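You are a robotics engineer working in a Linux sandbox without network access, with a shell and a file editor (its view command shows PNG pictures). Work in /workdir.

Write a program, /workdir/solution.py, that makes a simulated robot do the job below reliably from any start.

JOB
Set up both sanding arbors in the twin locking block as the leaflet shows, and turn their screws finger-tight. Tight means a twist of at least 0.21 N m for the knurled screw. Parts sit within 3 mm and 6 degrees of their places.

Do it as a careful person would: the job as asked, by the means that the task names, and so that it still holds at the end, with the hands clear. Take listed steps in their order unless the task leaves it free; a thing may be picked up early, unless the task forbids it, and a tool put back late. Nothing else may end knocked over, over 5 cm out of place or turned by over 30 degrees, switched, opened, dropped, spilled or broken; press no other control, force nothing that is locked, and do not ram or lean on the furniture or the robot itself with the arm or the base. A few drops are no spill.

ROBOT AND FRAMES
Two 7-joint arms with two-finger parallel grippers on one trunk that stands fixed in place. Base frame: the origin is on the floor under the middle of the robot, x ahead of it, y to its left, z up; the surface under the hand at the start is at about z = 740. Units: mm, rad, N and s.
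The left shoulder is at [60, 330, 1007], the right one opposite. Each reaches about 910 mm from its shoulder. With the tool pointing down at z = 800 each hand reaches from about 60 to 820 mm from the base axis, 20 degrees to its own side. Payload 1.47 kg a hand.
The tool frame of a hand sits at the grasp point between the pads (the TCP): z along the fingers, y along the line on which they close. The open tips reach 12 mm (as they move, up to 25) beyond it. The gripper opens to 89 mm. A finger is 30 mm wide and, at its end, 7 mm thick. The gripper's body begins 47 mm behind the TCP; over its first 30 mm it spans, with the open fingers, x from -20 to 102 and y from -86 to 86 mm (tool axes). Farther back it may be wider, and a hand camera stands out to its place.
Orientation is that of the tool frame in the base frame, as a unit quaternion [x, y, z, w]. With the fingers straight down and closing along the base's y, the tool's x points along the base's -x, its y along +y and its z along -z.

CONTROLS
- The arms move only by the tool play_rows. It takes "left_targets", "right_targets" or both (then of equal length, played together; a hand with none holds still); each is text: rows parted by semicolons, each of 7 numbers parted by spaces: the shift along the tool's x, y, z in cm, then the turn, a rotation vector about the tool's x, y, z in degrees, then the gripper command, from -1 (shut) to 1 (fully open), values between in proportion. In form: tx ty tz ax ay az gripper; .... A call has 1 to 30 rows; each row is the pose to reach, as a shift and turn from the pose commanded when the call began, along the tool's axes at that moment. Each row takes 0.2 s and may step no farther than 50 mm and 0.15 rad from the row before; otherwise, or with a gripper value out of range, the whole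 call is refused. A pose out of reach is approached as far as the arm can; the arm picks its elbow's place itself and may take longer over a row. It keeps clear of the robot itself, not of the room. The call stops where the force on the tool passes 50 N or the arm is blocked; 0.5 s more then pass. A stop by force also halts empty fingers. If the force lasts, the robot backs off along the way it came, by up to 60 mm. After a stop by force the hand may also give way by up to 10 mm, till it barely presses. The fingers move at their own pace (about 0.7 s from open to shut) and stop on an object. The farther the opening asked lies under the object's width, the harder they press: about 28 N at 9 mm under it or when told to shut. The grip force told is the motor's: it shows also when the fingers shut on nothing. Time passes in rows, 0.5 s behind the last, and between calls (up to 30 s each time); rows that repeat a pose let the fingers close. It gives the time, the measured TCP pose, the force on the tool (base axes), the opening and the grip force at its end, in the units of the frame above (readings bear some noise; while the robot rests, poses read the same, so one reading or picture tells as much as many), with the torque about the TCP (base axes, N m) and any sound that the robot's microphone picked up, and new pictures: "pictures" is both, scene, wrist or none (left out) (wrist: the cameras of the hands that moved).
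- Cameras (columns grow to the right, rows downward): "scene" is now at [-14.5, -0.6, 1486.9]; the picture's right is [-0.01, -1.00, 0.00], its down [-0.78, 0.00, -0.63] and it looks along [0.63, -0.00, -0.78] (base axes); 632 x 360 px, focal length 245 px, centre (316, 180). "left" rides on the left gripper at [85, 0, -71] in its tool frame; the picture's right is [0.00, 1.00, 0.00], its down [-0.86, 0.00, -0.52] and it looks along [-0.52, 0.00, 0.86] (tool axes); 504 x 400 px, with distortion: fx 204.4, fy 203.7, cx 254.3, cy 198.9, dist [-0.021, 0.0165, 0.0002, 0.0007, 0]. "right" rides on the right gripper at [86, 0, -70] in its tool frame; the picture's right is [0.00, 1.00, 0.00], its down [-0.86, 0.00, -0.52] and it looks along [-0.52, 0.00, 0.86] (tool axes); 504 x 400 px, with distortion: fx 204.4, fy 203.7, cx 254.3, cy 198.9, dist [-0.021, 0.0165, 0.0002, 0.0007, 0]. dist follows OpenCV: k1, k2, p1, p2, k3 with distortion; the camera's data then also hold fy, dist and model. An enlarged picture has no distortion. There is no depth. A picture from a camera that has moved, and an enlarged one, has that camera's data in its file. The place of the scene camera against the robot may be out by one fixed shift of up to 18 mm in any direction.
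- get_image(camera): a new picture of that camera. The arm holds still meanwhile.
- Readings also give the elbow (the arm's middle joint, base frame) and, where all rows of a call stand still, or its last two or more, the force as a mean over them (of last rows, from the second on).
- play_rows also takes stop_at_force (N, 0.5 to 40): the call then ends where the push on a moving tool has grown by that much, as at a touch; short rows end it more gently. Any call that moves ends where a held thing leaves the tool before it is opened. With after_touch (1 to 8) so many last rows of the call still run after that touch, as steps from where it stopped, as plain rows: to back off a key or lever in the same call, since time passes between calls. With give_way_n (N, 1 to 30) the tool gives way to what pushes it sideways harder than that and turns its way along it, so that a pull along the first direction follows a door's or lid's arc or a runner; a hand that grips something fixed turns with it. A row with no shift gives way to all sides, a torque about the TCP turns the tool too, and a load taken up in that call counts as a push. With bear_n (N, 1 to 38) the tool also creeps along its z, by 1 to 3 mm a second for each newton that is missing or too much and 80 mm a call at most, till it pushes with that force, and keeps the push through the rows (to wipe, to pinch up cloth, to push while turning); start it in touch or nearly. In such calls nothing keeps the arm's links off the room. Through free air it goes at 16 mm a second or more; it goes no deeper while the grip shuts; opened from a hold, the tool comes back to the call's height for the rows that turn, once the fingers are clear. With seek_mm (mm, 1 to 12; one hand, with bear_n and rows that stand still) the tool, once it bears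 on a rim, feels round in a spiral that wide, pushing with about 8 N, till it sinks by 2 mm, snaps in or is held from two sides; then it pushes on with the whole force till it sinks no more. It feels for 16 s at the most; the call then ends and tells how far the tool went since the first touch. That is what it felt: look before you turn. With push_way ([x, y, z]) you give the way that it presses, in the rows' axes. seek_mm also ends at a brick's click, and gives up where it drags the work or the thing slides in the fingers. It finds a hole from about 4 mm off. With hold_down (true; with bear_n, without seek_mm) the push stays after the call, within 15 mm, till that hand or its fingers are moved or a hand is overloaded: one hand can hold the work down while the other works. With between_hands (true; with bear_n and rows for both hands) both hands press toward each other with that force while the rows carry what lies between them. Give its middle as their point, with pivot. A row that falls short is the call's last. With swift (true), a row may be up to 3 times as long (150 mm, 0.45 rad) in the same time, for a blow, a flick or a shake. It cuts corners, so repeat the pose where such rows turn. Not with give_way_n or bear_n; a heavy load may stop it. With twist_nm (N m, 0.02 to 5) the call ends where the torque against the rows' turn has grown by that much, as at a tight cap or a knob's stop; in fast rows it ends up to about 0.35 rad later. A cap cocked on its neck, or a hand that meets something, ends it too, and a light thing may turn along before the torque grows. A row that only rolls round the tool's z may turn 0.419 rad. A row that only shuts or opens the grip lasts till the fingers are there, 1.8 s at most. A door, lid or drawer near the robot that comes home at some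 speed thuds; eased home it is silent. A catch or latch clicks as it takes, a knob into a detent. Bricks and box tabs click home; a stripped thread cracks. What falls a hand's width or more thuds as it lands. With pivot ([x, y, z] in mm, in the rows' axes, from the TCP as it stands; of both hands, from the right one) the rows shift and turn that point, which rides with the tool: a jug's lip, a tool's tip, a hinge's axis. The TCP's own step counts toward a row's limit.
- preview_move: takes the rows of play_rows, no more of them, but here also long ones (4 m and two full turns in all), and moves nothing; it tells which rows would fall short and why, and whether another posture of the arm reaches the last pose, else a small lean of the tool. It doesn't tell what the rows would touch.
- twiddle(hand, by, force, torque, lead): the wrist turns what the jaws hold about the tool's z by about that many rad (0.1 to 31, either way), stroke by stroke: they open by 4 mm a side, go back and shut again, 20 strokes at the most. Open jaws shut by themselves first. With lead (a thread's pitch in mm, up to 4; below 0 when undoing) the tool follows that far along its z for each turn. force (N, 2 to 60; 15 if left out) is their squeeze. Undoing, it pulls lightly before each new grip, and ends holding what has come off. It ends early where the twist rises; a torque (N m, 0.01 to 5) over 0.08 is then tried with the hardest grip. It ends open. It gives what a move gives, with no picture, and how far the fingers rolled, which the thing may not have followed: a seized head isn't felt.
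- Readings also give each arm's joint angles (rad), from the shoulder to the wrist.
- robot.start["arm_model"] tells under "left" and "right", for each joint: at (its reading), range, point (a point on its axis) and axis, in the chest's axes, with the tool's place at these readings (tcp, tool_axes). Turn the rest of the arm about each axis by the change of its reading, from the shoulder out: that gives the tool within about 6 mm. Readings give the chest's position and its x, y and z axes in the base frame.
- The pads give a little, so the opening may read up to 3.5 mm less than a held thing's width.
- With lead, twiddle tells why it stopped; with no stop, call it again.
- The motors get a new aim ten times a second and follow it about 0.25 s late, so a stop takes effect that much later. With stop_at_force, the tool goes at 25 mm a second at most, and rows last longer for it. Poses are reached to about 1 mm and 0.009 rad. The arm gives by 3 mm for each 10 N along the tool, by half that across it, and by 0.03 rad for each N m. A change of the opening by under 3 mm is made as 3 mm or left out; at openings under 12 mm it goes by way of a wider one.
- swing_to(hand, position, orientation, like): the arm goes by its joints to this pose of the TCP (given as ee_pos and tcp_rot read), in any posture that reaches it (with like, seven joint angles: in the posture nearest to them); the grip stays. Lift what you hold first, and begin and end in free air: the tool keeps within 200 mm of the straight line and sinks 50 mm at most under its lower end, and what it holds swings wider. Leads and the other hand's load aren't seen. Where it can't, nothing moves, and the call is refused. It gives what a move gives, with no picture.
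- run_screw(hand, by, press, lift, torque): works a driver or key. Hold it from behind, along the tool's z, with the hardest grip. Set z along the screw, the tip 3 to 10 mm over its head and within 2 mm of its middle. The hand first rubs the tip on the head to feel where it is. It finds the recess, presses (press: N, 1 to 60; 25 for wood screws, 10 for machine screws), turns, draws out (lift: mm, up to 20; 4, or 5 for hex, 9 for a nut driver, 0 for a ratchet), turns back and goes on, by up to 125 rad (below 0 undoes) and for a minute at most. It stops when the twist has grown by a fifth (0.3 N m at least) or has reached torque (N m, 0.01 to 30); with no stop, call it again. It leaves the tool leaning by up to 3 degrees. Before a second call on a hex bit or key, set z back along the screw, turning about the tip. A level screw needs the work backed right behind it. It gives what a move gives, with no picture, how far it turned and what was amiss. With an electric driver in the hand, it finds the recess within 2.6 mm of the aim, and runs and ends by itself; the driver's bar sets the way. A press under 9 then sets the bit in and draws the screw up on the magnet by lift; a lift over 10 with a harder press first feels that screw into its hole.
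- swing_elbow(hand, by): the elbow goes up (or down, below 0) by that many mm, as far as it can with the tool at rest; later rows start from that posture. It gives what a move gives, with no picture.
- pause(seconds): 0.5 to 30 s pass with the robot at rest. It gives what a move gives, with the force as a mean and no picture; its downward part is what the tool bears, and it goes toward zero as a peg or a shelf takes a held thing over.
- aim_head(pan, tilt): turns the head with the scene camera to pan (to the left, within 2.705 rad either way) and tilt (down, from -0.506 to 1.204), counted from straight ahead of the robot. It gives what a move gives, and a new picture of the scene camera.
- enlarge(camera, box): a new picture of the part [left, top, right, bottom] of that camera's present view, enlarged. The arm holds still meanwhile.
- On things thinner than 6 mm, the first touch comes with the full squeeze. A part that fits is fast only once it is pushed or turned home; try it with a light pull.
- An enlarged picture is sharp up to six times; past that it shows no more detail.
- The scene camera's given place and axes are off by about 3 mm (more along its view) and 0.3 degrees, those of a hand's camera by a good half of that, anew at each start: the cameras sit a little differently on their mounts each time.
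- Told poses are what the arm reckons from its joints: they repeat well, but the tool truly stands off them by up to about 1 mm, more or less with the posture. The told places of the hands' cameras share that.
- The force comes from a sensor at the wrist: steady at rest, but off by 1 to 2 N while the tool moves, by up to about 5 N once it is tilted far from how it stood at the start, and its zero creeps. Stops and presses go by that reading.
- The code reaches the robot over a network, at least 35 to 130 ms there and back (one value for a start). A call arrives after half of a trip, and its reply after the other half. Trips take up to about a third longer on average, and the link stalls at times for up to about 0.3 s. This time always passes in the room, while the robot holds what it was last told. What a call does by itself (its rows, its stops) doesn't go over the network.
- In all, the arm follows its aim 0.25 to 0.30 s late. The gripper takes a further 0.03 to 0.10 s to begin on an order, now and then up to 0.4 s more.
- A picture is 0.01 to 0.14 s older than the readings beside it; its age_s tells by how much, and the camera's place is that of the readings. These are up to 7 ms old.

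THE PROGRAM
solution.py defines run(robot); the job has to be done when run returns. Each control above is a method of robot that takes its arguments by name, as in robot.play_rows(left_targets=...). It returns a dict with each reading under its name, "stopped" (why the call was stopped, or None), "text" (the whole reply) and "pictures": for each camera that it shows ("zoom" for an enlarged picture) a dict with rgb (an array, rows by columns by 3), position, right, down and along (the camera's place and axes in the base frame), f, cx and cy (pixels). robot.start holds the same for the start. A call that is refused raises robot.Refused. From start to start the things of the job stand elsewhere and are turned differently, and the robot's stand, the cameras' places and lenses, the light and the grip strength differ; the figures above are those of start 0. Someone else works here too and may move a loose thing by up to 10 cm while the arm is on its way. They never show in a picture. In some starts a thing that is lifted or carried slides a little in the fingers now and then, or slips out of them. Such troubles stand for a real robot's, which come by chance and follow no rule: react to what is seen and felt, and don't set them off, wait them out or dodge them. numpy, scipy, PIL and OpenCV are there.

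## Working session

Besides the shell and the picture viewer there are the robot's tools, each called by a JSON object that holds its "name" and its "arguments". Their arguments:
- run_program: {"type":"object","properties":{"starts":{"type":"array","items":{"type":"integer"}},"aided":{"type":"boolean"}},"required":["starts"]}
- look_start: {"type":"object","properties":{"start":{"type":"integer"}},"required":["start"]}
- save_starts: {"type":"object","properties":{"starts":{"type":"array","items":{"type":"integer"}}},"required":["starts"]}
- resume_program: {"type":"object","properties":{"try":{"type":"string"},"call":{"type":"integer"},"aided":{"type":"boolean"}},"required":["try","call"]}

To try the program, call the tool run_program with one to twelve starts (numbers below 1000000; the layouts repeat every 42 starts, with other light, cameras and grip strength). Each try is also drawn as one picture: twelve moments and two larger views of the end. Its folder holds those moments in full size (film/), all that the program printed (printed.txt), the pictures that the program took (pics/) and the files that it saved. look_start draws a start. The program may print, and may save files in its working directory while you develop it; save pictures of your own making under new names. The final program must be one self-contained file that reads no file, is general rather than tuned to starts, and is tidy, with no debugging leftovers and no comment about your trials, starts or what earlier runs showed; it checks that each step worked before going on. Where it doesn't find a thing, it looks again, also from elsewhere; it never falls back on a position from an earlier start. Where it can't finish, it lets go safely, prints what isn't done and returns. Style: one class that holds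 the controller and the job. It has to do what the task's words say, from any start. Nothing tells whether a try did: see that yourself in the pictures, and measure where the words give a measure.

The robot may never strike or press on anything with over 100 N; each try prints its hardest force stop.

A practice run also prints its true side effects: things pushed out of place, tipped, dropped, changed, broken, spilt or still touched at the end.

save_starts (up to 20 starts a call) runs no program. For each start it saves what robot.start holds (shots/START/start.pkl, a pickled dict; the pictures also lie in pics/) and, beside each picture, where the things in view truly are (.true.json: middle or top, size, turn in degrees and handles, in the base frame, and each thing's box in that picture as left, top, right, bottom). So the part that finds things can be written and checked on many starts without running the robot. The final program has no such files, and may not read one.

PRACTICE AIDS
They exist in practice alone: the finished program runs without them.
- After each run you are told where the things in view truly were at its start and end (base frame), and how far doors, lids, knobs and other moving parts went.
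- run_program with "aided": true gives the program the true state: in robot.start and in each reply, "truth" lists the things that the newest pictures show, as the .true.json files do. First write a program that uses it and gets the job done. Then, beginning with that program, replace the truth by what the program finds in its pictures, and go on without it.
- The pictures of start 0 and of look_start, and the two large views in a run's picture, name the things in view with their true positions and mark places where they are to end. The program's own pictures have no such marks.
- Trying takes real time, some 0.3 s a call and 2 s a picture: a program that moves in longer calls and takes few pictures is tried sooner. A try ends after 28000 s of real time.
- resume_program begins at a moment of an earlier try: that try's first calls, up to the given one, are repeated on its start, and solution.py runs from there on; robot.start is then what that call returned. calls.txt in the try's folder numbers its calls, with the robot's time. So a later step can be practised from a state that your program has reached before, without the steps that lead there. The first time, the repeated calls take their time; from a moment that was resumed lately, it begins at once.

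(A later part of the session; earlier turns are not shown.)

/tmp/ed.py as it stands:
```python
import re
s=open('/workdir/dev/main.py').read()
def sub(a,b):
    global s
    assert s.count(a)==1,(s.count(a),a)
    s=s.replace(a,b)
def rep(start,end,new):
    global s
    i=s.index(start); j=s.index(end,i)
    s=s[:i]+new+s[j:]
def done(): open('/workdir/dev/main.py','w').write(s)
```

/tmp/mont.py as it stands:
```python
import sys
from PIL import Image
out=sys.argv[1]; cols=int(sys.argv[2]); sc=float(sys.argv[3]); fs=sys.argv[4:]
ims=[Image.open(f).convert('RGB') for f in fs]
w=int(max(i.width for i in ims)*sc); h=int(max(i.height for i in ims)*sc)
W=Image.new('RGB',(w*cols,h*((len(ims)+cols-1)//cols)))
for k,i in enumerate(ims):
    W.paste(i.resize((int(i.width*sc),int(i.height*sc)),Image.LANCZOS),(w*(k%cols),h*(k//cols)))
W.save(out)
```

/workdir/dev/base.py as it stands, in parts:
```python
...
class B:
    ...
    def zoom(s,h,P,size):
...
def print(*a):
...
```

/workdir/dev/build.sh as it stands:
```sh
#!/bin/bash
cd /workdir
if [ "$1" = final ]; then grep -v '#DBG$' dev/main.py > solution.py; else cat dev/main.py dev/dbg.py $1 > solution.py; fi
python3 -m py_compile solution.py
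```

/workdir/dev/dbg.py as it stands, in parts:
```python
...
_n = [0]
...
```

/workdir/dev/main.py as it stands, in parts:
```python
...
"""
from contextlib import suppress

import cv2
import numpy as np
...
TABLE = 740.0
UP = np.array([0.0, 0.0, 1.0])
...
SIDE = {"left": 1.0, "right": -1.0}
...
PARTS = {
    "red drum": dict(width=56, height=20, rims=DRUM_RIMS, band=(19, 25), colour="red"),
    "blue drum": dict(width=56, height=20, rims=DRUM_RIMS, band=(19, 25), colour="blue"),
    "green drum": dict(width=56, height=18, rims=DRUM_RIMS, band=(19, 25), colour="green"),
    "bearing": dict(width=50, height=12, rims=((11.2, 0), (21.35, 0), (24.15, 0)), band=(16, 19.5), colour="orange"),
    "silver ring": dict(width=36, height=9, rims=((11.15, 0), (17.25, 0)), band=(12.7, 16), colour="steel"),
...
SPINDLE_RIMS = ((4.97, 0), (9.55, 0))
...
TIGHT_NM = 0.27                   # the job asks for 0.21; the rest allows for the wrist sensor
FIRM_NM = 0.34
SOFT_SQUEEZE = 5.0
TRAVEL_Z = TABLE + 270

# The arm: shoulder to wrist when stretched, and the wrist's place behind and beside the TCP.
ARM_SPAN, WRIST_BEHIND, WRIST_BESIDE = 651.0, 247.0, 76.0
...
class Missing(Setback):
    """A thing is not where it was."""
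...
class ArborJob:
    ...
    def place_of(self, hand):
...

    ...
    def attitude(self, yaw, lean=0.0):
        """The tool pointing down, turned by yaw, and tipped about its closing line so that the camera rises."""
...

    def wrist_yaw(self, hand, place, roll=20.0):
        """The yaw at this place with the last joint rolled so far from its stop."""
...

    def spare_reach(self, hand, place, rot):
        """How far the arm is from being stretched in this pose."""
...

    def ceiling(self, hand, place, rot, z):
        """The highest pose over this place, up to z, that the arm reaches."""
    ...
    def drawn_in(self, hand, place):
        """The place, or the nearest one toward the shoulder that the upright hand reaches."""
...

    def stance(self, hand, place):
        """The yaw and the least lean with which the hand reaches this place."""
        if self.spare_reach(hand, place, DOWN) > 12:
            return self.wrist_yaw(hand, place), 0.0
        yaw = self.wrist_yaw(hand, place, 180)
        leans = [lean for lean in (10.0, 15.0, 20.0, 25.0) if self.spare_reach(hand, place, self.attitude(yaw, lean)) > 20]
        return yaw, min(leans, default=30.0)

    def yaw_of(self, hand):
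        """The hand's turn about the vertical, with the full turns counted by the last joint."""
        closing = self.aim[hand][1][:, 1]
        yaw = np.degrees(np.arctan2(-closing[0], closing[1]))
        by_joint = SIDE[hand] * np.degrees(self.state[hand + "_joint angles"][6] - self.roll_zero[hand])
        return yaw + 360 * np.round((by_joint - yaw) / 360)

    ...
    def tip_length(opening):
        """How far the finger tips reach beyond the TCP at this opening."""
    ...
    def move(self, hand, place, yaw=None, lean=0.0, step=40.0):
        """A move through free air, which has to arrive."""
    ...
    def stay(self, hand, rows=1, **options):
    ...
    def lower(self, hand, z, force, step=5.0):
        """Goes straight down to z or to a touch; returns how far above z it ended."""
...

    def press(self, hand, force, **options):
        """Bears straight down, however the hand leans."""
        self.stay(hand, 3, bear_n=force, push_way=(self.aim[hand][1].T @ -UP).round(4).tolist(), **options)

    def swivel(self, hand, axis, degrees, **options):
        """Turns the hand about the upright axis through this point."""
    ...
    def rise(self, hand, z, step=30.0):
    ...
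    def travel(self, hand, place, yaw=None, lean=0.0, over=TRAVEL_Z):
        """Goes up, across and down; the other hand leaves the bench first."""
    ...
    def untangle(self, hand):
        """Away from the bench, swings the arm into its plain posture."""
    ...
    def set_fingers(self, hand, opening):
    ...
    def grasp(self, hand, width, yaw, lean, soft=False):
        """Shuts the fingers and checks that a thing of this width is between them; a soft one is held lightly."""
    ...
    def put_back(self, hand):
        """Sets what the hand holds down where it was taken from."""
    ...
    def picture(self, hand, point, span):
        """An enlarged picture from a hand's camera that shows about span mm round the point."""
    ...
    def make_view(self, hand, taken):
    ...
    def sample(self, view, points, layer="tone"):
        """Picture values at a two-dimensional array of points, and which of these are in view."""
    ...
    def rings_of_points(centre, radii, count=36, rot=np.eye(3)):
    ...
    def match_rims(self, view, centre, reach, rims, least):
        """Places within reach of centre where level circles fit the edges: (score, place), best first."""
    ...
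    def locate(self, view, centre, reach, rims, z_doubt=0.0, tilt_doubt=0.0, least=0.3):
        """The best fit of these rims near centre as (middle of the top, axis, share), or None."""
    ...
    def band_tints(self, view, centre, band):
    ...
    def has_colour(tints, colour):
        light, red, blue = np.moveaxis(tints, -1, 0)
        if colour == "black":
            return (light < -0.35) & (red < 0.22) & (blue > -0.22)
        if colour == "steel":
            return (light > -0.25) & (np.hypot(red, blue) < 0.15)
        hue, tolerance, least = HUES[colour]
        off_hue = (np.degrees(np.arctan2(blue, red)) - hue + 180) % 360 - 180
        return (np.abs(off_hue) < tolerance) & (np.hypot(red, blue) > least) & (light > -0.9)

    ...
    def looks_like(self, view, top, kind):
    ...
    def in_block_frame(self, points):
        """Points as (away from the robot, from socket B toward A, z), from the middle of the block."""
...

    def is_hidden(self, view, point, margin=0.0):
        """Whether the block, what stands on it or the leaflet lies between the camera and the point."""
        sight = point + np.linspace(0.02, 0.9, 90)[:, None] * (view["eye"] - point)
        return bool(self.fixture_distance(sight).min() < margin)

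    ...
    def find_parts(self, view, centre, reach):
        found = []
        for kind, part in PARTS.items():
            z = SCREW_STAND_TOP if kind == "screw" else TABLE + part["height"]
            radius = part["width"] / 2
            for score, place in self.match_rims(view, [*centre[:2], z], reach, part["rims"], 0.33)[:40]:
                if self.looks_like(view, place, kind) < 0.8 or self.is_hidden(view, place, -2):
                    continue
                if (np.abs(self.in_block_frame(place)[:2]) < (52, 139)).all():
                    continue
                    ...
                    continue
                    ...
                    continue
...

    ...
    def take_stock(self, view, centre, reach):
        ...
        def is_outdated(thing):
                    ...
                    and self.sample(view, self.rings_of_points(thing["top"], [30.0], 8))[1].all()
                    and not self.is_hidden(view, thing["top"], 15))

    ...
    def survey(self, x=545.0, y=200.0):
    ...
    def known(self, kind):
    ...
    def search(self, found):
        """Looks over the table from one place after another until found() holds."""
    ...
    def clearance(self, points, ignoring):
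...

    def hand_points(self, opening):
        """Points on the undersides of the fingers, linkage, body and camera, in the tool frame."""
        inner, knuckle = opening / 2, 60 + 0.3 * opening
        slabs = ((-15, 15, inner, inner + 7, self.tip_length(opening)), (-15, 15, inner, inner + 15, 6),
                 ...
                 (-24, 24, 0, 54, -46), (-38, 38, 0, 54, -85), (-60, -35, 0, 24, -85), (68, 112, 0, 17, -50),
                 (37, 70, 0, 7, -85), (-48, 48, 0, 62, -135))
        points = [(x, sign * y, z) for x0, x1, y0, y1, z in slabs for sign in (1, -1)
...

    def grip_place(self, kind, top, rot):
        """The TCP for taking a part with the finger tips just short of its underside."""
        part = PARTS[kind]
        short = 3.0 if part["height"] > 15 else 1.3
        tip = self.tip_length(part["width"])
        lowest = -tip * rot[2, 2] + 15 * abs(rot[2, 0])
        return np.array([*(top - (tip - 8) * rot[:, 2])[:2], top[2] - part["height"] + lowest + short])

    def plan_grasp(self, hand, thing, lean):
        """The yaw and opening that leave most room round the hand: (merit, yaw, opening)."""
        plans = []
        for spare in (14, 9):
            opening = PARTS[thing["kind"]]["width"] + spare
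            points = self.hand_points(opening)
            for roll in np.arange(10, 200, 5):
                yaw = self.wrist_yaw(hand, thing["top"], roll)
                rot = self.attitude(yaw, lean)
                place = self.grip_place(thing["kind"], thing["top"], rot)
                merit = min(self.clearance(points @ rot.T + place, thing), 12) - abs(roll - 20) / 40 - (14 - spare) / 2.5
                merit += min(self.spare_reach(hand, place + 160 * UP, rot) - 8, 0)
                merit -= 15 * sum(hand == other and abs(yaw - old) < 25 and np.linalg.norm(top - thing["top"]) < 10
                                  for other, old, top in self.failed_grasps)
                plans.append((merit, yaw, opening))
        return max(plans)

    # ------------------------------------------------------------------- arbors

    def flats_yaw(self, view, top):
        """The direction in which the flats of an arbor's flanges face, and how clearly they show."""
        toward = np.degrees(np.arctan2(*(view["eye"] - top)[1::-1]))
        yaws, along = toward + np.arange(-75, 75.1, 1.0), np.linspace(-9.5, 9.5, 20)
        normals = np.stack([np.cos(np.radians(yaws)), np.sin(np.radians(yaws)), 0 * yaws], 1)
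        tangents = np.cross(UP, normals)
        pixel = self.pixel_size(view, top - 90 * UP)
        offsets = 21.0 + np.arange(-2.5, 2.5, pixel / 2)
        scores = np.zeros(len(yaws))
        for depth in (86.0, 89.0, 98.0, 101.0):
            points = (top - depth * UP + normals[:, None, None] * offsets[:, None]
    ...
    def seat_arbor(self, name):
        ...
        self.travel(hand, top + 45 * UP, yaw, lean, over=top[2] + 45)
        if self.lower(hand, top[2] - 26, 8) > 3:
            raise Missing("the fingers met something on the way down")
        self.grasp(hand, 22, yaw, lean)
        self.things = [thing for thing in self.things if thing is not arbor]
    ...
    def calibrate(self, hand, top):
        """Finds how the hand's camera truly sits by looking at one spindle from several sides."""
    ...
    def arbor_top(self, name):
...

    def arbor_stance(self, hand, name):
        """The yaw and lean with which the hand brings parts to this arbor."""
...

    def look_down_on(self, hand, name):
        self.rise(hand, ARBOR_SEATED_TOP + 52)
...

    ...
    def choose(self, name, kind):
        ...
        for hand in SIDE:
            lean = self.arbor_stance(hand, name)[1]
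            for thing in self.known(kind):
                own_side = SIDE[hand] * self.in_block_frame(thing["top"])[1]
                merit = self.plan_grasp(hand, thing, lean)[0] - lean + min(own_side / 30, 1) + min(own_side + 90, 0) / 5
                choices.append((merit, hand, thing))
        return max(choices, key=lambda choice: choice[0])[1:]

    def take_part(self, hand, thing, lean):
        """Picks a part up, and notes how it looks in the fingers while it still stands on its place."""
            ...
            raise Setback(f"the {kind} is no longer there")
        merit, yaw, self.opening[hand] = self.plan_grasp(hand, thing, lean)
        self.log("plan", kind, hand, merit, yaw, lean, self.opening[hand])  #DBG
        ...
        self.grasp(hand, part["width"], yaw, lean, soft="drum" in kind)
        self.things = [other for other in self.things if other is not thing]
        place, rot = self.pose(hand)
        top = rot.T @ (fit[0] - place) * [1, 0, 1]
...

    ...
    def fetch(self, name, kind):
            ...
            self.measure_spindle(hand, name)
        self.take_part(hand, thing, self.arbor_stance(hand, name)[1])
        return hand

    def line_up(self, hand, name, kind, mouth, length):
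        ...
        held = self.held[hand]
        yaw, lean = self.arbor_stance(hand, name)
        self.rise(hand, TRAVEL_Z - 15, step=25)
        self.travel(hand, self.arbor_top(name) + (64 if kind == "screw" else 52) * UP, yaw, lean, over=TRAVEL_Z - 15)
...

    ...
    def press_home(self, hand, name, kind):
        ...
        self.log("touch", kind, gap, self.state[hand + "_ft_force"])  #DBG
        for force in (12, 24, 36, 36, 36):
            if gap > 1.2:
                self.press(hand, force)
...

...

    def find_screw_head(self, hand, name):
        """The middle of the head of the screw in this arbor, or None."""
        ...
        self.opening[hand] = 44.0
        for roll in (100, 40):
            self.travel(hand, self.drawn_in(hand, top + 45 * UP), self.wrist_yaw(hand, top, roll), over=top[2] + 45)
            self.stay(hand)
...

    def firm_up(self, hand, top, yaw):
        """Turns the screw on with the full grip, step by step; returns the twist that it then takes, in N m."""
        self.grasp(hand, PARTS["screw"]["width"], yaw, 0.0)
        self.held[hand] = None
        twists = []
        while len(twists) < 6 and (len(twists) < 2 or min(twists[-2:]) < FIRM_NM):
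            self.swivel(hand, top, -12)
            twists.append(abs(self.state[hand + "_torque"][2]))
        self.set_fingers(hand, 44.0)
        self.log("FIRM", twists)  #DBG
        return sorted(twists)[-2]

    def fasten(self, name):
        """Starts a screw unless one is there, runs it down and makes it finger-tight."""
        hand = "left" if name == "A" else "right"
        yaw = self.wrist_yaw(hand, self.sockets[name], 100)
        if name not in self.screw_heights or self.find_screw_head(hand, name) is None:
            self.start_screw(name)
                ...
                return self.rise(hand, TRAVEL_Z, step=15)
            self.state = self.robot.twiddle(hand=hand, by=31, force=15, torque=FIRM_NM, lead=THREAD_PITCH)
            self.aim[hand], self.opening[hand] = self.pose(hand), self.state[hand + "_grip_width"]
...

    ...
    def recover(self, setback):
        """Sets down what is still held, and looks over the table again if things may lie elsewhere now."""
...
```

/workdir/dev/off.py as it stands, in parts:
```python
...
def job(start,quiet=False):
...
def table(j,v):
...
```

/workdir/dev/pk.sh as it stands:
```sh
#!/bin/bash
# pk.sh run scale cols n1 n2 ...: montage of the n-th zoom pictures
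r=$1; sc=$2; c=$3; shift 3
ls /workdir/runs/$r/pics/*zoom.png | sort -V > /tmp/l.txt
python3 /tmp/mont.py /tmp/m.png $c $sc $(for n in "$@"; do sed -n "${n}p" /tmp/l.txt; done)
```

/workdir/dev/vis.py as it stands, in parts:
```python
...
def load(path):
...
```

View /tmp/m.png

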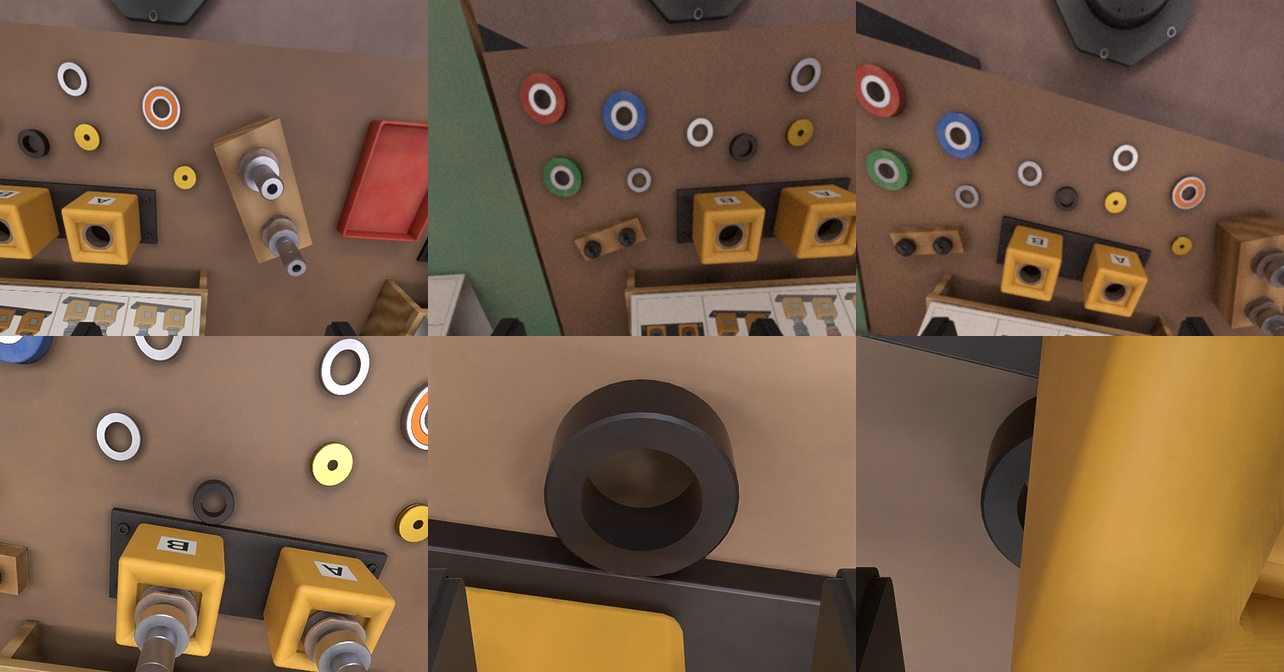

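```bash
cd /workdir && ls shots | tr '\n' ' '; cat > /tmp/t.py <<'E'
import sys; sys.path.insert(0,'/workdir/dev')
from off import *
import re
def zooms(run): return sorted(glob.glob(f'/workdir/runs/{run}/pics/*zoom.png'),key=lambda p:int(os.path.basename(p).split('_')[0]))
tr={0:((509,-66),(644,-221),(620,-276)),1:((483,-79),(629,-205),(605,-259)),2:((510,-71),(625,-253),(623,-313)),3:((500,-76),(642,-198),(630,-257)),5:((499,-58),(631,-266),(649,-323)),6:((489,-64),(614,-211),(618,-271)),7:((499,-53),(613,-228),(631,-285)),8:((498,-58),(642,-198),(628,-256)),10:((493,-75),(636,-253),(619,-311)),11:((502,-42),(640,-198),(674,-247))}
for s,P in tr.items():
  j=job(s,True); fs=zooms(f'017_start{s}')
  for h,n in (('left',1),('right',2)):
    v=j.make_view(h,load(fs[n-1])); table(j,v); o=[]
    for p,k,z in zip(P,('black ring','screw','screw'),(755,783,783)):
        if k=='screw' and h=='left': continue
        m=j.match_rims(v,[*p,z],8,PARTS[k]['rims'],0.1)
        if m:
            t=j.band_tints(v,m[0][1],PARTS[k]['band']); o.append((round(m[0][0],2),np.median(t,0).round(2).tolist(),round(j.looks_like(v,m[0][1],k),2)))
    print(s,h[0],j.table_colour[h],o)
E
python3 /tmp/t.py
```

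```text
0 1 10 11 12 13 14 15 16 17 18 19 2 3 4 5 6 7 8 9 0 l [142. 111.  91.] [(0.68, [-0.5, 0.029999999329447746, -0.019999999552965164], 1.0)]
0 r [138. 107.  87.] [(0.62, [-0.4300000071525574, 0.03999999910593033, -0.009999999776482582], 1.0), (0.47, [-0.7200000286102295, 0.05999999865889549, -0.029999999329447746], 1.0), (0.54, [-0.6499999761581421, 0.05000000074505806, -0.019999999552965164], 1.0)]
1 l [149. 114.  91.] [(0.48, [nan, nan, nan], 0.5)]
1 r [134. 106.  82.] [(0.61, [-0.36000001430511475, 0.03999999910593033, 0.0], 0.67), (0.52, [-0.699999988079071, 0.07000000029802322, -0.009999999776482582], 1.0), (0.54, [-0.6000000238418579, 0.05999999865889549, -0.009999999776482582], 1.0)]
2 l [130. 104.  87.] [(0.59, [-0.4699999988079071, 0.03999999910593033, -0.019999999552965164], 1.0)]
2 r [141. 112.  93.] [(0.62, [-0.3700000047683716, 0.029999999329447746, -0.019999999552965164], 0.75), (0.54, [-0.6100000143051147, 0.03999999910593033, -0.019999999552965164], 1.0), (0.51, [-0.6100000143051147, 0.03999999910593033, -0.019999999552965164], 1.0)]
3 l [114.  85.  67.] [(0.62, [-0.4300000071525574, 0.019999999552965164, -0.019999999552965164], 1.0)]
3 r [127.  99.  78.] [(0.61, [-0.4000000059604645, 0.029999999329447746, -0.0], 0.92), (0.45, [-0.6600000262260437, 0.05000000074505806, -0.019999999552965164], 1.0), (0.54, [-0.6499999761581421, 0.03999999910593033, -0.009999999776482582], 1.0)]
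5 l [127.  94.  72.] [(0.63, [-0.44999998807907104, 0.03999999910593033, -0.019999999552965164], 1.0)]
5 r [130.  98.  75.] [(0.6, [-0.4699999988079071, 0.05000000074505806, -0.019999999552965164], 1.0), (0.43, [-0.6499999761581421, 0.05999999865889549, -0.019999999552965164], 1.0), (0.44, [-0.6800000071525574, 0.05999999865889549, -0.029999999329447746], 1.0)]
6 l [141. 108.  87.] [(0.65, [-0.38999998569488525, 0.029999999329447746, -0.009999999776482582], 0.92)]
6 r [148. 110.  86.] [(0.62, [-0.41999998688697815, 0.03999999910593033, 0.0], 1.0), (0.45, [-0.5699999928474426, 0.05000000074505806, -0.019999999552965164], 1.0), (0.48, [-0.6200000047683716, 0.05000000074505806, -0.009999999776482582], 1.0)]
7 l [119.  92.  75.] [(0.68, [-0.46000000834465027, 0.029999999329447746, 0.0], 1.0)]
7 r [101.  74.  59.] [(0.59, [-0.44999998807907104, 0.05999999865889549, -0.0], 1.0), (0.43, [-0.6100000143051147, 0.05999999865889549, -0.0], 0.92), (0.4, [-0.6800000071525574, 0.07000000029802322, -0.009999999776482582], 0.92)]
8 l [168. 131. 107.] [(0.66, [-0.4300000071525574, 0.05000000074505806, -0.009999999776482582], 0.92)]
8 r [150. 121.  99.] [(0.63, [-0.4000000059604645, 0.05000000074505806, -0.0], 1.0), (0.5, [-0.6800000071525574, 0.07999999821186066, -0.019999999552965164], 1.0), (0.53, [-0.6399999856948853, 0.05999999865889549, -0.009999999776482582], 0.96)]
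10 l [149. 105.  82.] [(0.6, [nan, nan, nan], 0.88)]
10 r [147. 112.  90.] [(0.55, [-0.3700000047683716, 0.03999999910593033, -0.009999999776482582], 0.88), (0.46, [-0.6700000166893005, 0.05000000074505806, -0.029999999329447746], 1.0), (0.43, [-0.6200000047683716, 0.05000000074505806, -0.029999999329447746], 1.0)]
11 l [135. 105.  84.] [(0.67, [-0.47999998927116394, 0.029999999329447746, -0.019999999552965164], 1.0)]
11 r [130. 101.  80.] [(0.64, [-0.46000000834465027, 0.05000000074505806, -0.009999999776482582], 1.0), (0.42, [-0.6499999761581421, 0.05000000074505806, -0.019999999552965164], 0.83), (0.36, [-0.75, 0.05000000074505806, -0.019999999552965164], 0.92)]
```

```bash
cd /workdir && cat >> dev/off.py <<'E'
def zooms(run): return sorted(glob.glob(f'/workdir/runs/{run}/pics/*zoom.png'),key=lambda p:int(os.path.basename(p).split('_')[0]))
import re
def hands(run): return {int(m[1]):m[2] for m in re.finditer(r'\. pic (\d+) (\w+)',open(f'/workdir/runs/{run}/log.txt').read())}
def view(j,run,n):
    h=hands(run)[n]; return j.make_view(h,load(zooms(run)[n-1]))
def real_table(j,run):
    for n in (1,2):
        v=view(j,run,n); x,y=v['tcp'][0]+25,v['tcp'][1]
        patch = j.rings_of_points([x - 40, y, TABLE], np.linspace(10, 110, 40), 120)
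        colours, inside = j.sample(v, patch, "rgb"); logs = np.log(colours[inside] + 5)
        brown = (np.abs(logs[:, 0] - logs[:, 1] - 0.26) < 0.16) & (np.abs(logs[:, 2] - logs[:, 1] + 0.24) < 0.16)
        j.table_colour[v['hand']] = np.median(colours[inside][brown if brown.mean() > 0.15 else slice(None)], 0)
def truth(start):
    out={}
    for f in glob.glob(f'/workdir/shots/{start%42}/pics/*.true.json'):
        d=json.load(open(f)); d=d if isinstance(d,list) else d.get('things',d)
        for t in d:
            c=t.get('centre') or t.get('middle')
            if c: out[(t['name'],round(c[0]/5),round(c[1]/5))]=(t['name'],np.array(c))
    return list(out.values())
E
cat > /tmp/t.py <<'E'
import sys; sys.path.insert(0,'/workdir/dev')
from off import *
K={'black distance ring':'black ring','silver distance ring':'silver ring','knurled screw':'screw'}
res={k:[] for k in K.values()}
for s in (0,1,2,3,5,6,7,8,10,11):
  run=f'017_start{s}'; j=job(s,True); real_table(j,run); T=truth(s)
  first=[n for n in hands(run) if n<=(4 if s==7 else 2)]
  for n in first:
    v=view(j,run,n)
    for name,c in T:
        if name in K:
            k=K[name]; z=783 if k=='screw' else 740+PARTS[k]['height']
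            m=j.match_rims(v,[*c[:2],z],8,PARTS[k]['rims'],0.3)
            if m:
                t=j.band_tints(v,m[0][1],PARTS[k]['band'])
                if not np.isnan(t).any():
                    loc=j.band_tints(v,m[0][1]*[1,1,0]+740*UP,(34,40))
                    res[k].append([*np.median(t,0),np.percentile(t[:,0],15),np.percentile(t[:,0],85),np.nanmedian(loc[:,0])])
                    if s==7 and k=='black ring': print(n,np.round(res[k][-1],2))
for k,r in res.items(): print(k,len(r)); print(np.percentile(r,[0,5,50,95,100],axis=0))
E
python3 /tmp/t.py
```

```text
1 [-0.44  0.02  0.   -0.47 -0.39  0.01]
2 [-0.45  0.05  0.   -0.48 -0.42 -0.02]
3 [-0.44  0.04 -0.01 -0.48 -0.4   0.08]
4 [-0.27  0.04 -0.   -0.32 -0.21  0.16]
black ring 20
[[-0.49  0.02 -0.02 -0.52 -0.45 -0.05]
 [-0.48  0.02 -0.02 -0.52 -0.44 -0.05]
 [-0.43  0.04 -0.   -0.47 -0.39 -0.02]
 [-0.37  0.05  0.01 -0.4  -0.33  0.09]
 [-0.27  0.05  0.02 -0.32 -0.21  0.16]]
silver ring 48
[[ 0.43 -0.1  -0.01  0.39  0.45 -0.01]
 [ 0.53 -0.06 -0.    0.5   0.55 -0.  ]
 [ 0.71 -0.03  0.04  0.65  0.74  0.03]
 [ 0.81 -0.01  0.06  0.78  0.86  0.15]
 [ 1.   -0.01  0.07  0.98  1.    0.22]]
screw 24
[[-0.77  0.04 -0.02 -0.98 -0.64 -0.2 ]
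 [-0.72  0.04 -0.02 -0.92 -0.64 -0.18]
 [-0.65  0.05 -0.01 -0.81 -0.45 -0.05]
 [-0.58  0.06  0.   -0.69 -0.33  0.  ]
 [-0.57  0.07  0.   -0.68 -0.27  0.01]]
```

```bash
cd /workdir && cat > /tmp/e1.py <<'E'
exec(open('/tmp/ed.py').read())
sub('''        if colour == "black":
            return (light < -0.35) & (red < 0.22) & (blue > -0.22)
        if colour == "steel":
            return (light > -0.25) & (np.hypot(red, blue) < 0.15)
''','''        if colour in ("black", "steel"):
            return ((light < 0) == (colour == "black")) & (np.hypot(red, blue) < 0.16)
''')
sub('''    def is_hidden(self, view, point, margin=0.0):''','''    def is_hidden(self, eye, point, margin=0.0):''')
sub('''(view["eye"] - point)
        return bool''','''(eye - point)
        return bool''')
sub('self.is_hidden(view, place, -2)','self.is_hidden(view["eye"], place, -2)')
sub('self.is_hidden(view, thing["top"], 15)','self.is_hidden(view["eye"], thing["top"], 15)')
rep('''    def stance(self, hand, place):''','''    def yaw_of''','''    def stances(self, hand, place):
        """The leans with which the hand reaches this place, least first, each with the yaw that points it outward."""
        yaws = {lean: self.wrist_yaw(hand, place, 180 if lean > 0 else 20) for lean in LEANS}
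        reached = {lean: yaw for lean, yaw in yaws.items() if self.spare_reach(hand, place, self.attitude(yaw, lean)) > 12}
        return reached or {30.0: self.wrist_yaw(hand, place, 180)}

''')
sub('''TRAVEL_Z = TABLE + 270
''','''TRAVEL_Z = TABLE + 270
LEANS = (0.0, 12.0, -12.0, 24.0, -24.0)
''')
rep('''    def arbor_stance(self, hand, name):''','''    def look_down_on''','''    def arbor_stance(self, hand, name, lean=None):
        """The yaw and lean with which the hand works on this arbor; the least lean unless one is given."""
        top = self.arbor_top(name)
        lean = next(iter(self.stances(hand, top + 52 * UP))) if lean is None else lean
        return self.wrist_yaw(hand, top, 180 if lean > 0 else 20), lean

''')
sub('''(37, 70, 0, 7, -85), (-48, 48, 0, 62, -135))''','''(37, 70, 0, 7, -85), (-48, 48, 0, 62, -135), (-60, 60, 55, 62, -250))''')
rep('''    def grip_place(''','''    # ------------------------------------------------------------------- arbors''','''    def grip_place(self, kind, top, rot):
        """The TCP for taking a part with the finger tips just short of its underside.
        A leaning hand takes it nearer the tips' lower corner."""
        part = PARTS[kind]
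        short = 3.0 if part["height"] > 15 else 1.3
        tip = self.tip_length(part["width"])
        contact = rot @ [-np.clip(25 * rot[2, 0], -5, 5), 0.0, tip - 6]
        lowest = -tip * rot[2, 2] + 15 * abs(rot[2, 0])
        return np.array([*(top - contact)[:2], top[2] - part["height"] + lowest + short])

    def grasp_merit(self, hand, thing, place, yaw, lean, opening):
        """How good a grasp is: by the room round the hand, the reach, the camera's view and earlier failures."""
        rot = self.attitude(yaw, lean)
        room = self.clearance(self.hand_points(opening) @ rot.T + place, thing)
        eye = place + rot @ self.mount[hand]["place"] + 48 * UP
        failures = sum(hand == other and abs(yaw - old) < 25 and np.linalg.norm(top - thing["top"]) < 10
                       for other, old, top in self.failed_grasps)
        return (min(room, 12) + 3 * min(room - 4, 0) + min(self.spare_reach(hand, place + 160 * UP, rot) - 8, 0)
                - 30 * self.is_hidden(eye, thing["top"], 8) - 15 * failures)

    def plan_grasp(self, hand, thing, name):
        """The best way for this hand to take a part to this arbor: (merit, yaw, lean, opening)."""
        plans = []
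        for lean in self.stances(hand, self.arbor_top(name) + 52 * UP):
            cost = 6 + abs(lean) / 4 if lean else 0
            if plans and max(plans)[0] > 12 - cost:
                break
            for roll in np.arange(10, 345, 7.5):
                yaw = self.wrist_yaw(hand, thing["top"], roll)
                place = self.grip_place(thing["kind"], thing["top"], self.attitude(yaw, lean))
                for spare in (14, 9):
                    opening = PARTS[thing["kind"]]["width"] + spare
                    merit = self.grasp_merit(hand, thing, place, yaw, lean, opening)
                    plans.append((merit - cost - abs(roll - 20) / 70 - (14 - spare) / 2.5, yaw, lean, opening))
        return max(plans)

''')
sub('''    def hand_points(self, opening):
''','''    @cache
    def hand_points(self, opening):
''')
sub('''from contextlib import suppress
''','''from contextlib import suppress
from functools import cache
''')
sub('''            lean = self.arbor_stance(hand, name)[1]
            for thing in self.known(kind):
                own_side = SIDE[hand] * self.in_block_frame(thing["top"])[1]
                merit = self.plan_grasp(hand, thing, lean)[0] - lean + min(own_side / 30, 1) + min(own_side + 90, 0) / 5
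''','''            for thing in self.known(kind):
                own_side = SIDE[hand] * self.in_block_frame(thing["top"])[1]
                merit = self.plan_grasp(hand, thing, name)[0] + min(own_side / 30, 1) + min(own_side + 90, 0) / 5
                merit += 40 * min(thing["score"] - 0.6, 0)
''')
sub('def take_part(self, hand, thing, lean):','def take_part(self, hand, thing, name):')
rep('''        merit, yaw, self.opening[hand] = self.plan_grasp(hand, thing, lean)''','''        self.things = [other for other in self.things if other is not thing]
        place, rot''','''        _, yaw, lean, self.opening[hand] = self.plan_grasp(hand, thing, name)
        self.log("plan", kind, hand, self.plan_grasp(hand, thing, name))  #DBG
        self.failed_grasps.append((hand, yaw, thing["top"]))
        rot = self.attitude(yaw, lean)
        grip = self.grip_place(kind, thing["top"], rot)
        self.move(hand, self.ceiling(hand, grip, rot, TRAVEL_Z - 20), yaw, lean)
        self.move(hand, grip + 100 * UP, yaw, lean)
        self.descend(hand, grip + 48 * UP, step=8)
        view = self.picture(hand, thing["top"], part["width"] + 25)
        fit = self.locate(view, thing["top"], 9, part["rims"], least=0.2)
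        if fit is None or max(fit[2], self.looks_like(view, fit[0], kind)) < 0.5:
            raise Missing(f"the {kind} is no longer there")
        grip = self.grip_place(kind, fit[0], rot)
        self.move(hand, grip + 46 * UP, yaw, lean)
        self.descend(hand, grip)
        self.grasp(hand, part["width"], yaw, lean, soft="drum" in kind)
        self.failed_grasps.pop()
''')
sub('''    def press(self, hand, force, **options):''','''    def descend(self, hand, place, step=5.0):
        """Goes straight down to the height of a place where the hand should meet nothing."""
        if self.lower(hand, place[2], 7, step) > 2.5:
            raise Missing("the hand met something on the way down")

    def press(self, hand, force, **options):''')
sub('''        if self.lower(hand, top[2] - 26, 8) > 3:
            raise Missing("the fingers met something on the way down")
''','''        self.descend(hand, top - 26 * UP)
''')
sub('self.take_part(hand, thing, self.arbor_stance(hand, name)[1])','self.take_part(hand, thing, name)')
sub('''        yaw, lean = self.arbor_stance(hand, name)
        self.rise(hand, TRAVEL_Z - 15, step=25)''','''        yaw, lean = self.arbor_stance(hand, name, held["lean"])
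        self.rise(hand, TRAVEL_Z - 15, step=25)''')
sub('''        for force in (12, 24, 36, 36, 36):
            if gap > 1.2:''','''        for force in (12, 24, 36, 36, 36):
            if gap > 1.8:''')
rep('''    def firm_up(''','''    def fasten''','''    def firm_up(self, hand, top, yaw):
        """Turns the screw on with the full grip for as far as fingers can; returns the twist it took, in N m."""
        self.grasp(hand, PARTS["screw"]["width"], yaw, 0.0)
        self.held[hand] = None
        twists = []
        while len(twists) < 10 and sum(twist > FIRM_NM for twist in twists) < 2:
            self.swivel(hand, top, -12)
            twists.append(abs(self.state[hand + "_torque"][2]))
            self.log("   firm", twists[-1], self.state[hand + "_grip_width"])  #DBG
        self.swivel(hand, top, 4)
        self.set_fingers(hand, 44.0)
        self.log("FIRM", twists)  #DBG
        return sorted(twists)[-2]

''')
sub('FIRM_NM = 0.34','FIRM_NM = 0.4')
sub('torque=FIRM_NM, lead','torque=0.35, lead')
sub('''        for roll in (100, 40):
            self.travel(hand, self.drawn_in(hand, top + 45 * UP), self.wrist_yaw(hand, top, roll), over=top[2] + 45)''','''        for yaw in self.screw_yaw(hand, name) + np.array([0.0, -50.0]):
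            self.travel(hand, self.drawn_in(hand, top + 45 * UP), yaw, over=top[2] + 45)''')
sub('''        yaw = self.wrist_yaw(hand, self.sockets[name], 100)
''','''        yaw = self.screw_yaw(hand, name)
''')
sub('''    def find_screw_head(''','''    def screw_yaw(self, hand, name):
        """A yaw from which the wrist can turn a good third of a turn clockwise."""
        return self.wrist_yaw(hand, self.sockets[name], 145 if hand == "left" else 60)

    def find_screw_head(''')
done()
E
python3 /tmp/e1.py && cat > /tmp/p.py <<'E'
import json
class P(ArborJob):
    def note(self, tag, hand, at):
        self.set_fingers(hand, 89.0); self.rise(hand, TRAVEL_Z)
        self.travel(hand, self.drawn_in(hand, [*at[:2], TRAVEL_Z]))
        self.picture(hand, [*at[:2], TABLE], 330)
        t = self.robot.get_image(camera=hand)['truth']
        self.log('TRUTH', tag, at, _n[0], json.dumps([x for x in t if tag.split()[-1] in x['name'] and 'stand' not in x['name']]))
    def lifts(self, kind, n):
        for i in range(n):
            if not self.known(kind): return
            th = self.known(kind)[i % len(self.known(kind))]; at = th['top'].copy()
            hand = 'left' if at[1] > 20 else 'right'
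            try:
                if kind == 'arbor':
                    yaw = self.wrist_yaw(hand, at); self.opening[hand] = 50.0
                    self.rise(hand, TRAVEL_Z); self.travel(hand, at + 45 * UP, yaw)
                    self.stay(hand); f = self.locate(self.picture(hand, at, 50), at, 10, SPINDLE_RIMS); at = f[0]
                    self.move(hand, at + 45 * UP, yaw); self.descend(hand, at - 26 * UP); self.grasp(hand, 22, yaw, 0.0)
                    self.rise(hand, TRAVEL_Z, step=15)
                else:
                    self.take_part(hand, th, 'A' if hand == 'left' else 'B'); self.things.append(th)
                    self.rise(hand, TRAVEL_Z - 15, step=25)
                self.stay(hand, 10); self.put_back(hand)
                self.log('LIFT ok', kind)
            except Slipped:
                self.log('SLIP', kind, self.place_of(hand)); self.note(kind, hand, at); self.survey()
            except Setback as e:
                self.log('SETBACK', repr(e)); self.recover(Missing())
def run(robot):
    j = P(robot); j.to_do = [("B", "arbor"), ("A", "arbor")]
    for h in SIDE: j.untangle(h)
    j.search(lambda: j.sockets)
    j.calibrate('left', j.known('arbor')[0]['top'])
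    for kind, n in (('arbor', 8), ('screw', 8), ('washer', 8), ('red drum', 4), ('black ring', 4), ('bearing', 4)):
        try: j.lifts(kind, n)
        except Exception as e: j.log('ERR', repr(e))
E
dev/build.sh /tmp/p.py
```

```text
(no output)
```

{"name": "run_program", "arguments": {"starts": [0,2,3,18], "aided": true}}

```text
start 0: the program crashed; ended at 26 s after 14 calls; force stops 0; side effects: none; picture: runs/018_start0/film.png
truly, at the start (base frame, mm): long arbor middle [568.0, 267.0, 835.0], turned -66.0 degrees; black distance ring middle [509.0, -66.0, 747.0], turned 103.0 degrees; guide bearing middle [426.0, 178.0, 746.0], turned 125.0 degrees; silver distance ring middle [481.0, -137.0, 744.0], turned 116.0 degrees; red sanding drum middle [441.0, -310.0, 750.0], turned 104.0 degrees; cup washer middle [549.0, 155.0, 745.0], turned 97.0 degrees; long arbor middle [651.0, 303.0, 835.0], turned -41.0 degrees; silver distance ring middle [466.0, 24.0, 744.0], turned 81.0 degrees; blue sanding drum middle [434.0, -205.0, 750.0], turned 88.0 degrees; silver distance ring middle [425.0, -71.0, 744.0], turned 105.0 degrees; green polishing drum middle [528.0, -259.0, 749.0], turned 85.0 degrees; cup washer middle [500.0, 94.0, 745.0], turned 95.0 degrees; knurled screw middle [644.0, -221.0, 764.0], turned 67.0 degrees; knurled screw middle [620.0, -276.0, 764.0], turned 67.0 degrees; arbor stand middle [609.0, 285.0, 780.0], turned -66.0 degrees; scrap tray middle [518.0, 473.0, 755.0], turned -90.0 degrees
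truly, at the end (base frame, mm): long arbor middle [568.0, 267.0, 835.0], turned -66.0 degrees; black distance ring middle [509.0, -66.0, 747.0], turned 103.0 degrees; guide bearing middle [426.0, 178.0, 746.0], turned 125.0 degrees; silver distance ring middle [481.0, -137.0, 744.0], turned 116.0 degrees; red sanding drum middle [441.0, -310.0, 750.0], turned 104.0 degrees; cup washer middle [549.0, 155.0, 745.0], turned 97.0 degrees; long arbor middle [651.0, 303.0, 835.0], turned -41.0 degrees; silver distance ring middle [466.0, 24.0, 744.0], turned 81.0 degrees; blue sanding drum middle [434.0, -205.0, 750.0], turned 88.0 degrees; silver distance ring middle [425.0, -71.0, 744.0], turned 105.0 degrees; green polishing drum middle [528.0, -259.0, 749.0], turned 85.0 degrees; cup washer middle [500.0, 94.0, 745.0], turned 95.0 degrees; knurled screw middle [644.0, -221.0, 764.0], turned 67.0 degrees; knurled screw middle [620.0, -276.0, 764.0], turned 67.0 degrees; left sprung finger middle [537.0, 620.0, 849.0], turned to -0.0 degrees (shut 0.0, open 16.0); scrap tray middle [518.0, 473.0, 755.0], turned -90.0 degrees
truly, parts that move: left sprung finger turns from 0 (shut) to 16 (open) degrees: -0 at the start, -0 to -0 on the way, -0 at the end; brown mailer left inner wall turns from 90 (shut) to 0 (open) degrees: 0 at the start, 0 to 0 on the way, 0 at the end; brown mailer left wall top turns from 90 (shut) to 0 (open) degrees: 0 at the start, 0 to 0 on the way, 0 at the end
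Traceback (most recent call last):
  File "solution.py", line 1230, in run
    j.calibrate('left', j.known('arbor')[0]['top'])
                        ~~~~~~~~~~~~~~~~^^^
IndexError: list index out of range

start 2: the program crashed; ended at 25 s after 14 calls; force stops 0; side effects: none; picture: runs/018_start2/film.png
truly, at the start (base frame, mm): long arbor middle [436.0, 242.0, 835.0], turned -84.0 degrees; black distance ring middle [510.0, -71.0, 747.0], turned 78.0 degrees; guide bearing middle [436.0, 104.0, 746.0], turned 105.0 degrees; silver distance ring middle [494.0, -143.0, 744.0], turned 96.0 degrees; red sanding drum middle [446.0, -325.0, 750.0], turned 118.0 degrees; cup washer middle [520.0, 127.0, 745.0], turned 126.0 degrees; long arbor middle [525.0, 252.0, 835.0], turned -59.0 degrees; silver distance ring middle [418.0, 22.0, 744.0], turned 118.0 degrees; blue sanding drum middle [428.0, -221.0, 750.0], turned 81.0 degrees; silver distance ring middle [419.0, -117.0, 744.0], turned 107.0 degrees; green polishing drum middle [545.0, -281.0, 749.0], turned 84.0 degrees; cup washer middle [485.0, 34.0, 745.0], turned 89.0 degrees; knurled screw middle [625.0, -253.0, 764.0], turned 88.0 degrees; knurled screw middle [623.0, -313.0, 764.0], turned 88.0 degrees; arbor stand middle [480.0, 247.0, 780.0], turned -84.0 degrees; screw stand middle [624.0, -283.0, 753.0], turned -92.0 degrees
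truly, at the end (base frame, mm): long arbor middle [436.0, 242.0, 835.0], turned -84.0 degrees; black distance ring middle [510.0, -71.0, 747.0], turned 78.0 degrees; guide bearing middle [436.0, 104.0, 746.0], turned 105.0 degrees; silver distance ring middle [494.0, -143.0, 744.0], turned 96.0 degrees; red sanding drum middle [446.0, -325.0, 750.0], turned 118.0 degrees; cup washer middle [520.0, 127.0, 745.0], turned 126.0 degrees; long arbor middle [525.0, 252.0, 835.0], turned -59.0 degrees; silver distance ring middle [418.0, 22.0, 744.0], turned 118.0 degrees; blue sanding drum middle [428.0, -221.0, 750.0], turned 81.0 degrees; silver distance ring middle [419.0, -117.0, 744.0], turned 107.0 degrees; green polishing drum middle [545.0, -281.0, 749.0], turned 84.0 degrees; cup washer middle [485.0, 34.0, 745.0], turned 89.0 degrees; knurled screw middle [625.0, -253.0, 764.0], turned 88.0 degrees; knurled screw middle [623.0, -313.0, 764.0], turned 88.0 degrees; arbor stand middle [480.0, 247.0, 780.0], turned -84.0 degrees; left sprung finger middle [537.0, 620.0, 849.0], turned to -0.0 degrees (shut 0.0, open 16.0)
truly, parts that move: left sprung finger turns from 0 (shut) to 16 (open) degrees: -0 at the start, -0 to -0 on the way, -0 at the end; brown mailer left inner wall turns from 90 (shut) to 0 (open) degrees: 0 at the start, 0 to 0 on the way, 0 at the end
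Traceback (most recent call last):
  File "solution.py", line 1230, in run
    j.calibrate('left', j.known('arbor')[0]['top'])
                        ~~~~~~~~~~~~~~~~^^^
IndexError: list index out of range

start 3: the program ran to its end; ended at 1450 s after 704 calls; force stops 0; side effects: none; picture: runs/018_start3/film.png
truly, at the start (base frame, mm): long arbor middle [470.0, 241.0, 835.0], turned -91.0 degrees; black distance ring middle [500.0, -76.0, 747.0], turned 114.0 degrees; guide bearing middle [443.0, 109.0, 746.0], turned 103.0 degrees; silver distance ring middle [543.0, -190.0, 744.0], turned 95.0 degrees; red sanding drum middle [448.0, -292.0, 750.0], turned 88.0 degrees; cup washer middle [619.0, 155.0, 745.0], turned 110.0 degrees; long arbor middle [560.0, 239.0, 835.0], turned -66.0 degrees; silver distance ring middle [409.0, 30.0, 744.0], turned 105.0 degrees; blue sanding drum middle [424.0, -138.0, 750.0], turned 92.0 degrees; silver distance ring middle [402.0, -70.0, 744.0], turned 89.0 degrees; green polishing drum middle [541.0, -285.0, 749.0], turned 108.0 degrees; cup washer middle [498.0, 31.0, 745.0], turned 60.0 degrees; knurled screw middle [642.0, -198.0, 764.0], turned 79.0 degrees; knurled screw middle [630.0, -257.0, 764.0], turned 79.0 degrees; arbor stand middle [515.0, 240.0, 780.0], turned -91.0 degrees; screw stand middle [636.0, -227.0, 753.0], turned -101.0 degrees
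truly, at the end (base frame, mm): long arbor middle [470.0, 241.0, 835.0], turned -92.0 degrees; black distance ring middle [504.0, -61.0, 747.0], turned 118.0 degrees; guide bearing middle [436.0, 128.0, 746.0], turned 94.0 degrees; silver distance ring middle [543.0, -190.0, 744.0], turned 95.0 degrees; red sanding drum middle [447.0, -295.0, 750.0], turned 92.0 degrees; cup washer middle [622.0, 152.0, 745.0], turned 111.0 degrees; long arbor middle [560.0, 239.0, 835.0], turned -67.0 degrees; silver distance ring middle [409.0, 30.0, 744.0], turned 105.0 degrees; blue sanding drum middle [424.0, -138.0, 750.0], turned 92.0 degrees; silver distance ring middle [402.0, -70.0, 744.0], turned 89.0 degrees; green polishing drum middle [541.0, -285.0, 749.0], turned 108.0 degrees; cup washer middle [500.0, 27.0, 745.0], turned 57.0 degrees; knurled screw middle [649.0, -200.0, 764.0], turned 80.0 degrees; knurled screw middle [635.0, -257.0, 764.0], turned 77.0 degrees; arbor stand middle [515.0, 240.0, 780.0], turned -91.0 degrees; scrap tray middle [518.0, 473.0, 755.0], turned -90.0 degrees
truly, parts that move: left sprung finger turns from 0 (shut) to 16 (open) degrees: -0 at the start, -0 to -0 on the way, -0 at the end; brown mailer left inner wall turns from 90 (shut) to 0 (open) degrees: 0 at the start, 0 to 0 on the way, 0 at the end; brown mailer left wall top turns from 90 (shut) to 0 (open) degrees: 0 at the start, 0 to 0 on the way, 0 at the end

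start 18: the program ran to its end; ended at 1337 s after 645 calls; force stops 0; side effects: none; picture: runs/018_start18/film.png
truly, at the start (base frame, mm): long arbor middle [498.0, 213.0, 835.0], turned -81.0 degrees; black distance ring middle [569.0, -138.0, 747.0], turned 88.0 degrees; guide bearing middle [495.0, 86.0, 746.0], turned 112.0 degrees; silver distance ring middle [499.0, -167.0, 744.0], turned 103.0 degrees; red sanding drum middle [524.0, -389.0, 750.0], turned 90.0 degrees; cup washer middle [605.0, 106.0, 745.0], turned 89.0 degrees; long arbor middle [587.0, 228.0, 835.0], turned -56.0 degrees; silver distance ring middle [467.0, -10.0, 744.0], turned 117.0 degrees; blue sanding drum middle [482.0, -245.0, 750.0], turned 103.0 degrees; silver distance ring middle [558.0, 5.0, 744.0], turned 76.0 degrees; green polishing drum middle [588.0, -263.0, 749.0], turned 99.0 degrees; cup washer middle [553.0, -67.0, 745.0], turned 124.0 degrees; knurled screw middle [711.0, -278.0, 764.0], turned 94.0 degrees; knurled screw middle [715.0, -338.0, 764.0], turned 94.0 degrees; arbor stand middle [542.0, 221.0, 780.0], turned -81.0 degrees; scrap tray middle [568.0, 423.0, 755.0], turned -90.0 degrees
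truly, at the end (base frame, mm): 
truly, parts that move: left sprung finger turns from 0 (shut) to 16 (open) degrees: -0 at the start, -0 to -0 on the way, -0 at the end; right sprung finger turns from 0 (shut) to 16 (open) degrees: -0 at the start, -0 to -0 on the way, -0 at the end; brown mailer left inner wall turns from 90 (shut) to 0 (open) degrees: 0 at the start, 0 to 0 on the way, 0 at the end
```

```bash
cd /workdir && for s in 3 18; do echo "== $s"; grep "LIFT\|SLIP\|SETBACK\|ERR\|TRUTH" runs/018_start$s/log.txt | sed 's/^\[[0-9]*\] //' | cut -c1-420 | uniq -c; done; cat > /tmp/t.py <<'E'
import sys; sys.path.insert(0,'/workdir/dev')
from off import *
r=[]
for s in (0,1,2,3,5,6,7,8,10,11):
  run=f'017_start{s}'; j=job(s,True); real_table(j,run); T=truth(s); v=view(j,run,1)
  for name,c in T:
    if name=='long arbor':
        m=j.match_rims(v,[*c[:2],921],8,SPINDLE_RIMS,0.2)
        if m:
            p=m[0][1]; f=j.band_tints(v,p,(6.3,8.2)); h=j.band_tints(v,p,(.5,3))
            r.append([m[0][0],*np.median(f,0),np.mean(f[:,0]-h[:,0])])
print(len(r),np.percentile(r,[0,10,50,100],axis=0))
E
python3 /tmp/t.py
```

```text
== 3
      8 LIFT ok arbor
      8 LIFT ok screw
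      8 LIFT ok washer
      4 LIFT ok red drum
      4 LIFT ok black ring
      4 LIFT ok bearing
== 18
      8 LIFT ok arbor
      8 LIFT ok screw
      6 LIFT ok washer
      1 SETBACK Setback('the washer is no longer there')
      1 SLIP washer [643.2  83.3 913. ]
      1 TRUTH washer [638.6  76.  750. ] 64 []
      1 SETBACK Missing('the red drum is no longer there')
      3 LIFT ok red drum
      2 SETBACK Missing('the black ring is no longer there')
      2 LIFT ok black ring
      1 LIFT ok bearing
      1 SETBACK Setback('the bearing is no longer there')
      2 LIFT ok bearing
20 [[ 0.81  0.26 -0.07  0.01  1.13]
 [ 0.85  0.38 -0.06  0.02  1.28]
 [ 0.91  0.54 -0.02  0.04  1.6 ]
 [ 0.99  0.88  0.    0.06  1.86]]
```

```bash
cd /workdir && grep -n "SETBACK\|SLIP" -B4 runs/018_start18/log.txt | grep "SETBACK\|SLIP\|pic \|locate\|stock" | cut -d' ' -f2- | cut -c1-200 | head -30;  dev/pk.sh 018_start18 0.7 3 63 64 65 66 68 69
```

```text
  . pic 58 left
stock [('bearing', [643.0, 80.0], 0.56), ('silver ring', [558.0, 5.0], 0.99), ('washer', [555.0, -69.0], 0.9)]
SETBACK Setback('the washer is no longer there')
locate [643.38  79.78 749.81] -> (array([642.9 ,  79.88, 745.93]), array([-0.,  0.,  1.]), 0.6033354723670831) [0.63, 0.63, 0.62]
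SLIP washer [643.2  83.3 913. ]
  . pic 68 right
locate [ 525.  -389.6  760. ] -> None []
SETBACK Missing('the red drum is no longer there')
  . pic 81 right
locate [ 569.8 -138.4  755. ] -> (array([ 568.23, -137.8 ,  755.  ]), array([0., 0., 1.]), 0.3702911423105333) [0.73, 0.29]
SETBACK Missing('the black ring is no longer there')
  . pic 85 right
locate [ 569.8 -138.4  755. ] -> (array([ 568.15, -138.05,  755.  ]), array([0., 0., 1.]), 0.3335201300991078) [0.73, 0.29]
SETBACK Missing('the black ring is no longer there')
  . pic 97 left
stock [('bearing', [483.0, 23.0], 0.98), ('silver ring', [558.0, 4.0], 0.98), ('silver ring', [464.0, -16.0], 0.98), ('washer', [556.0, -70.0], 0.96)]
SETBACK Setback('the bearing is no longer there')
```

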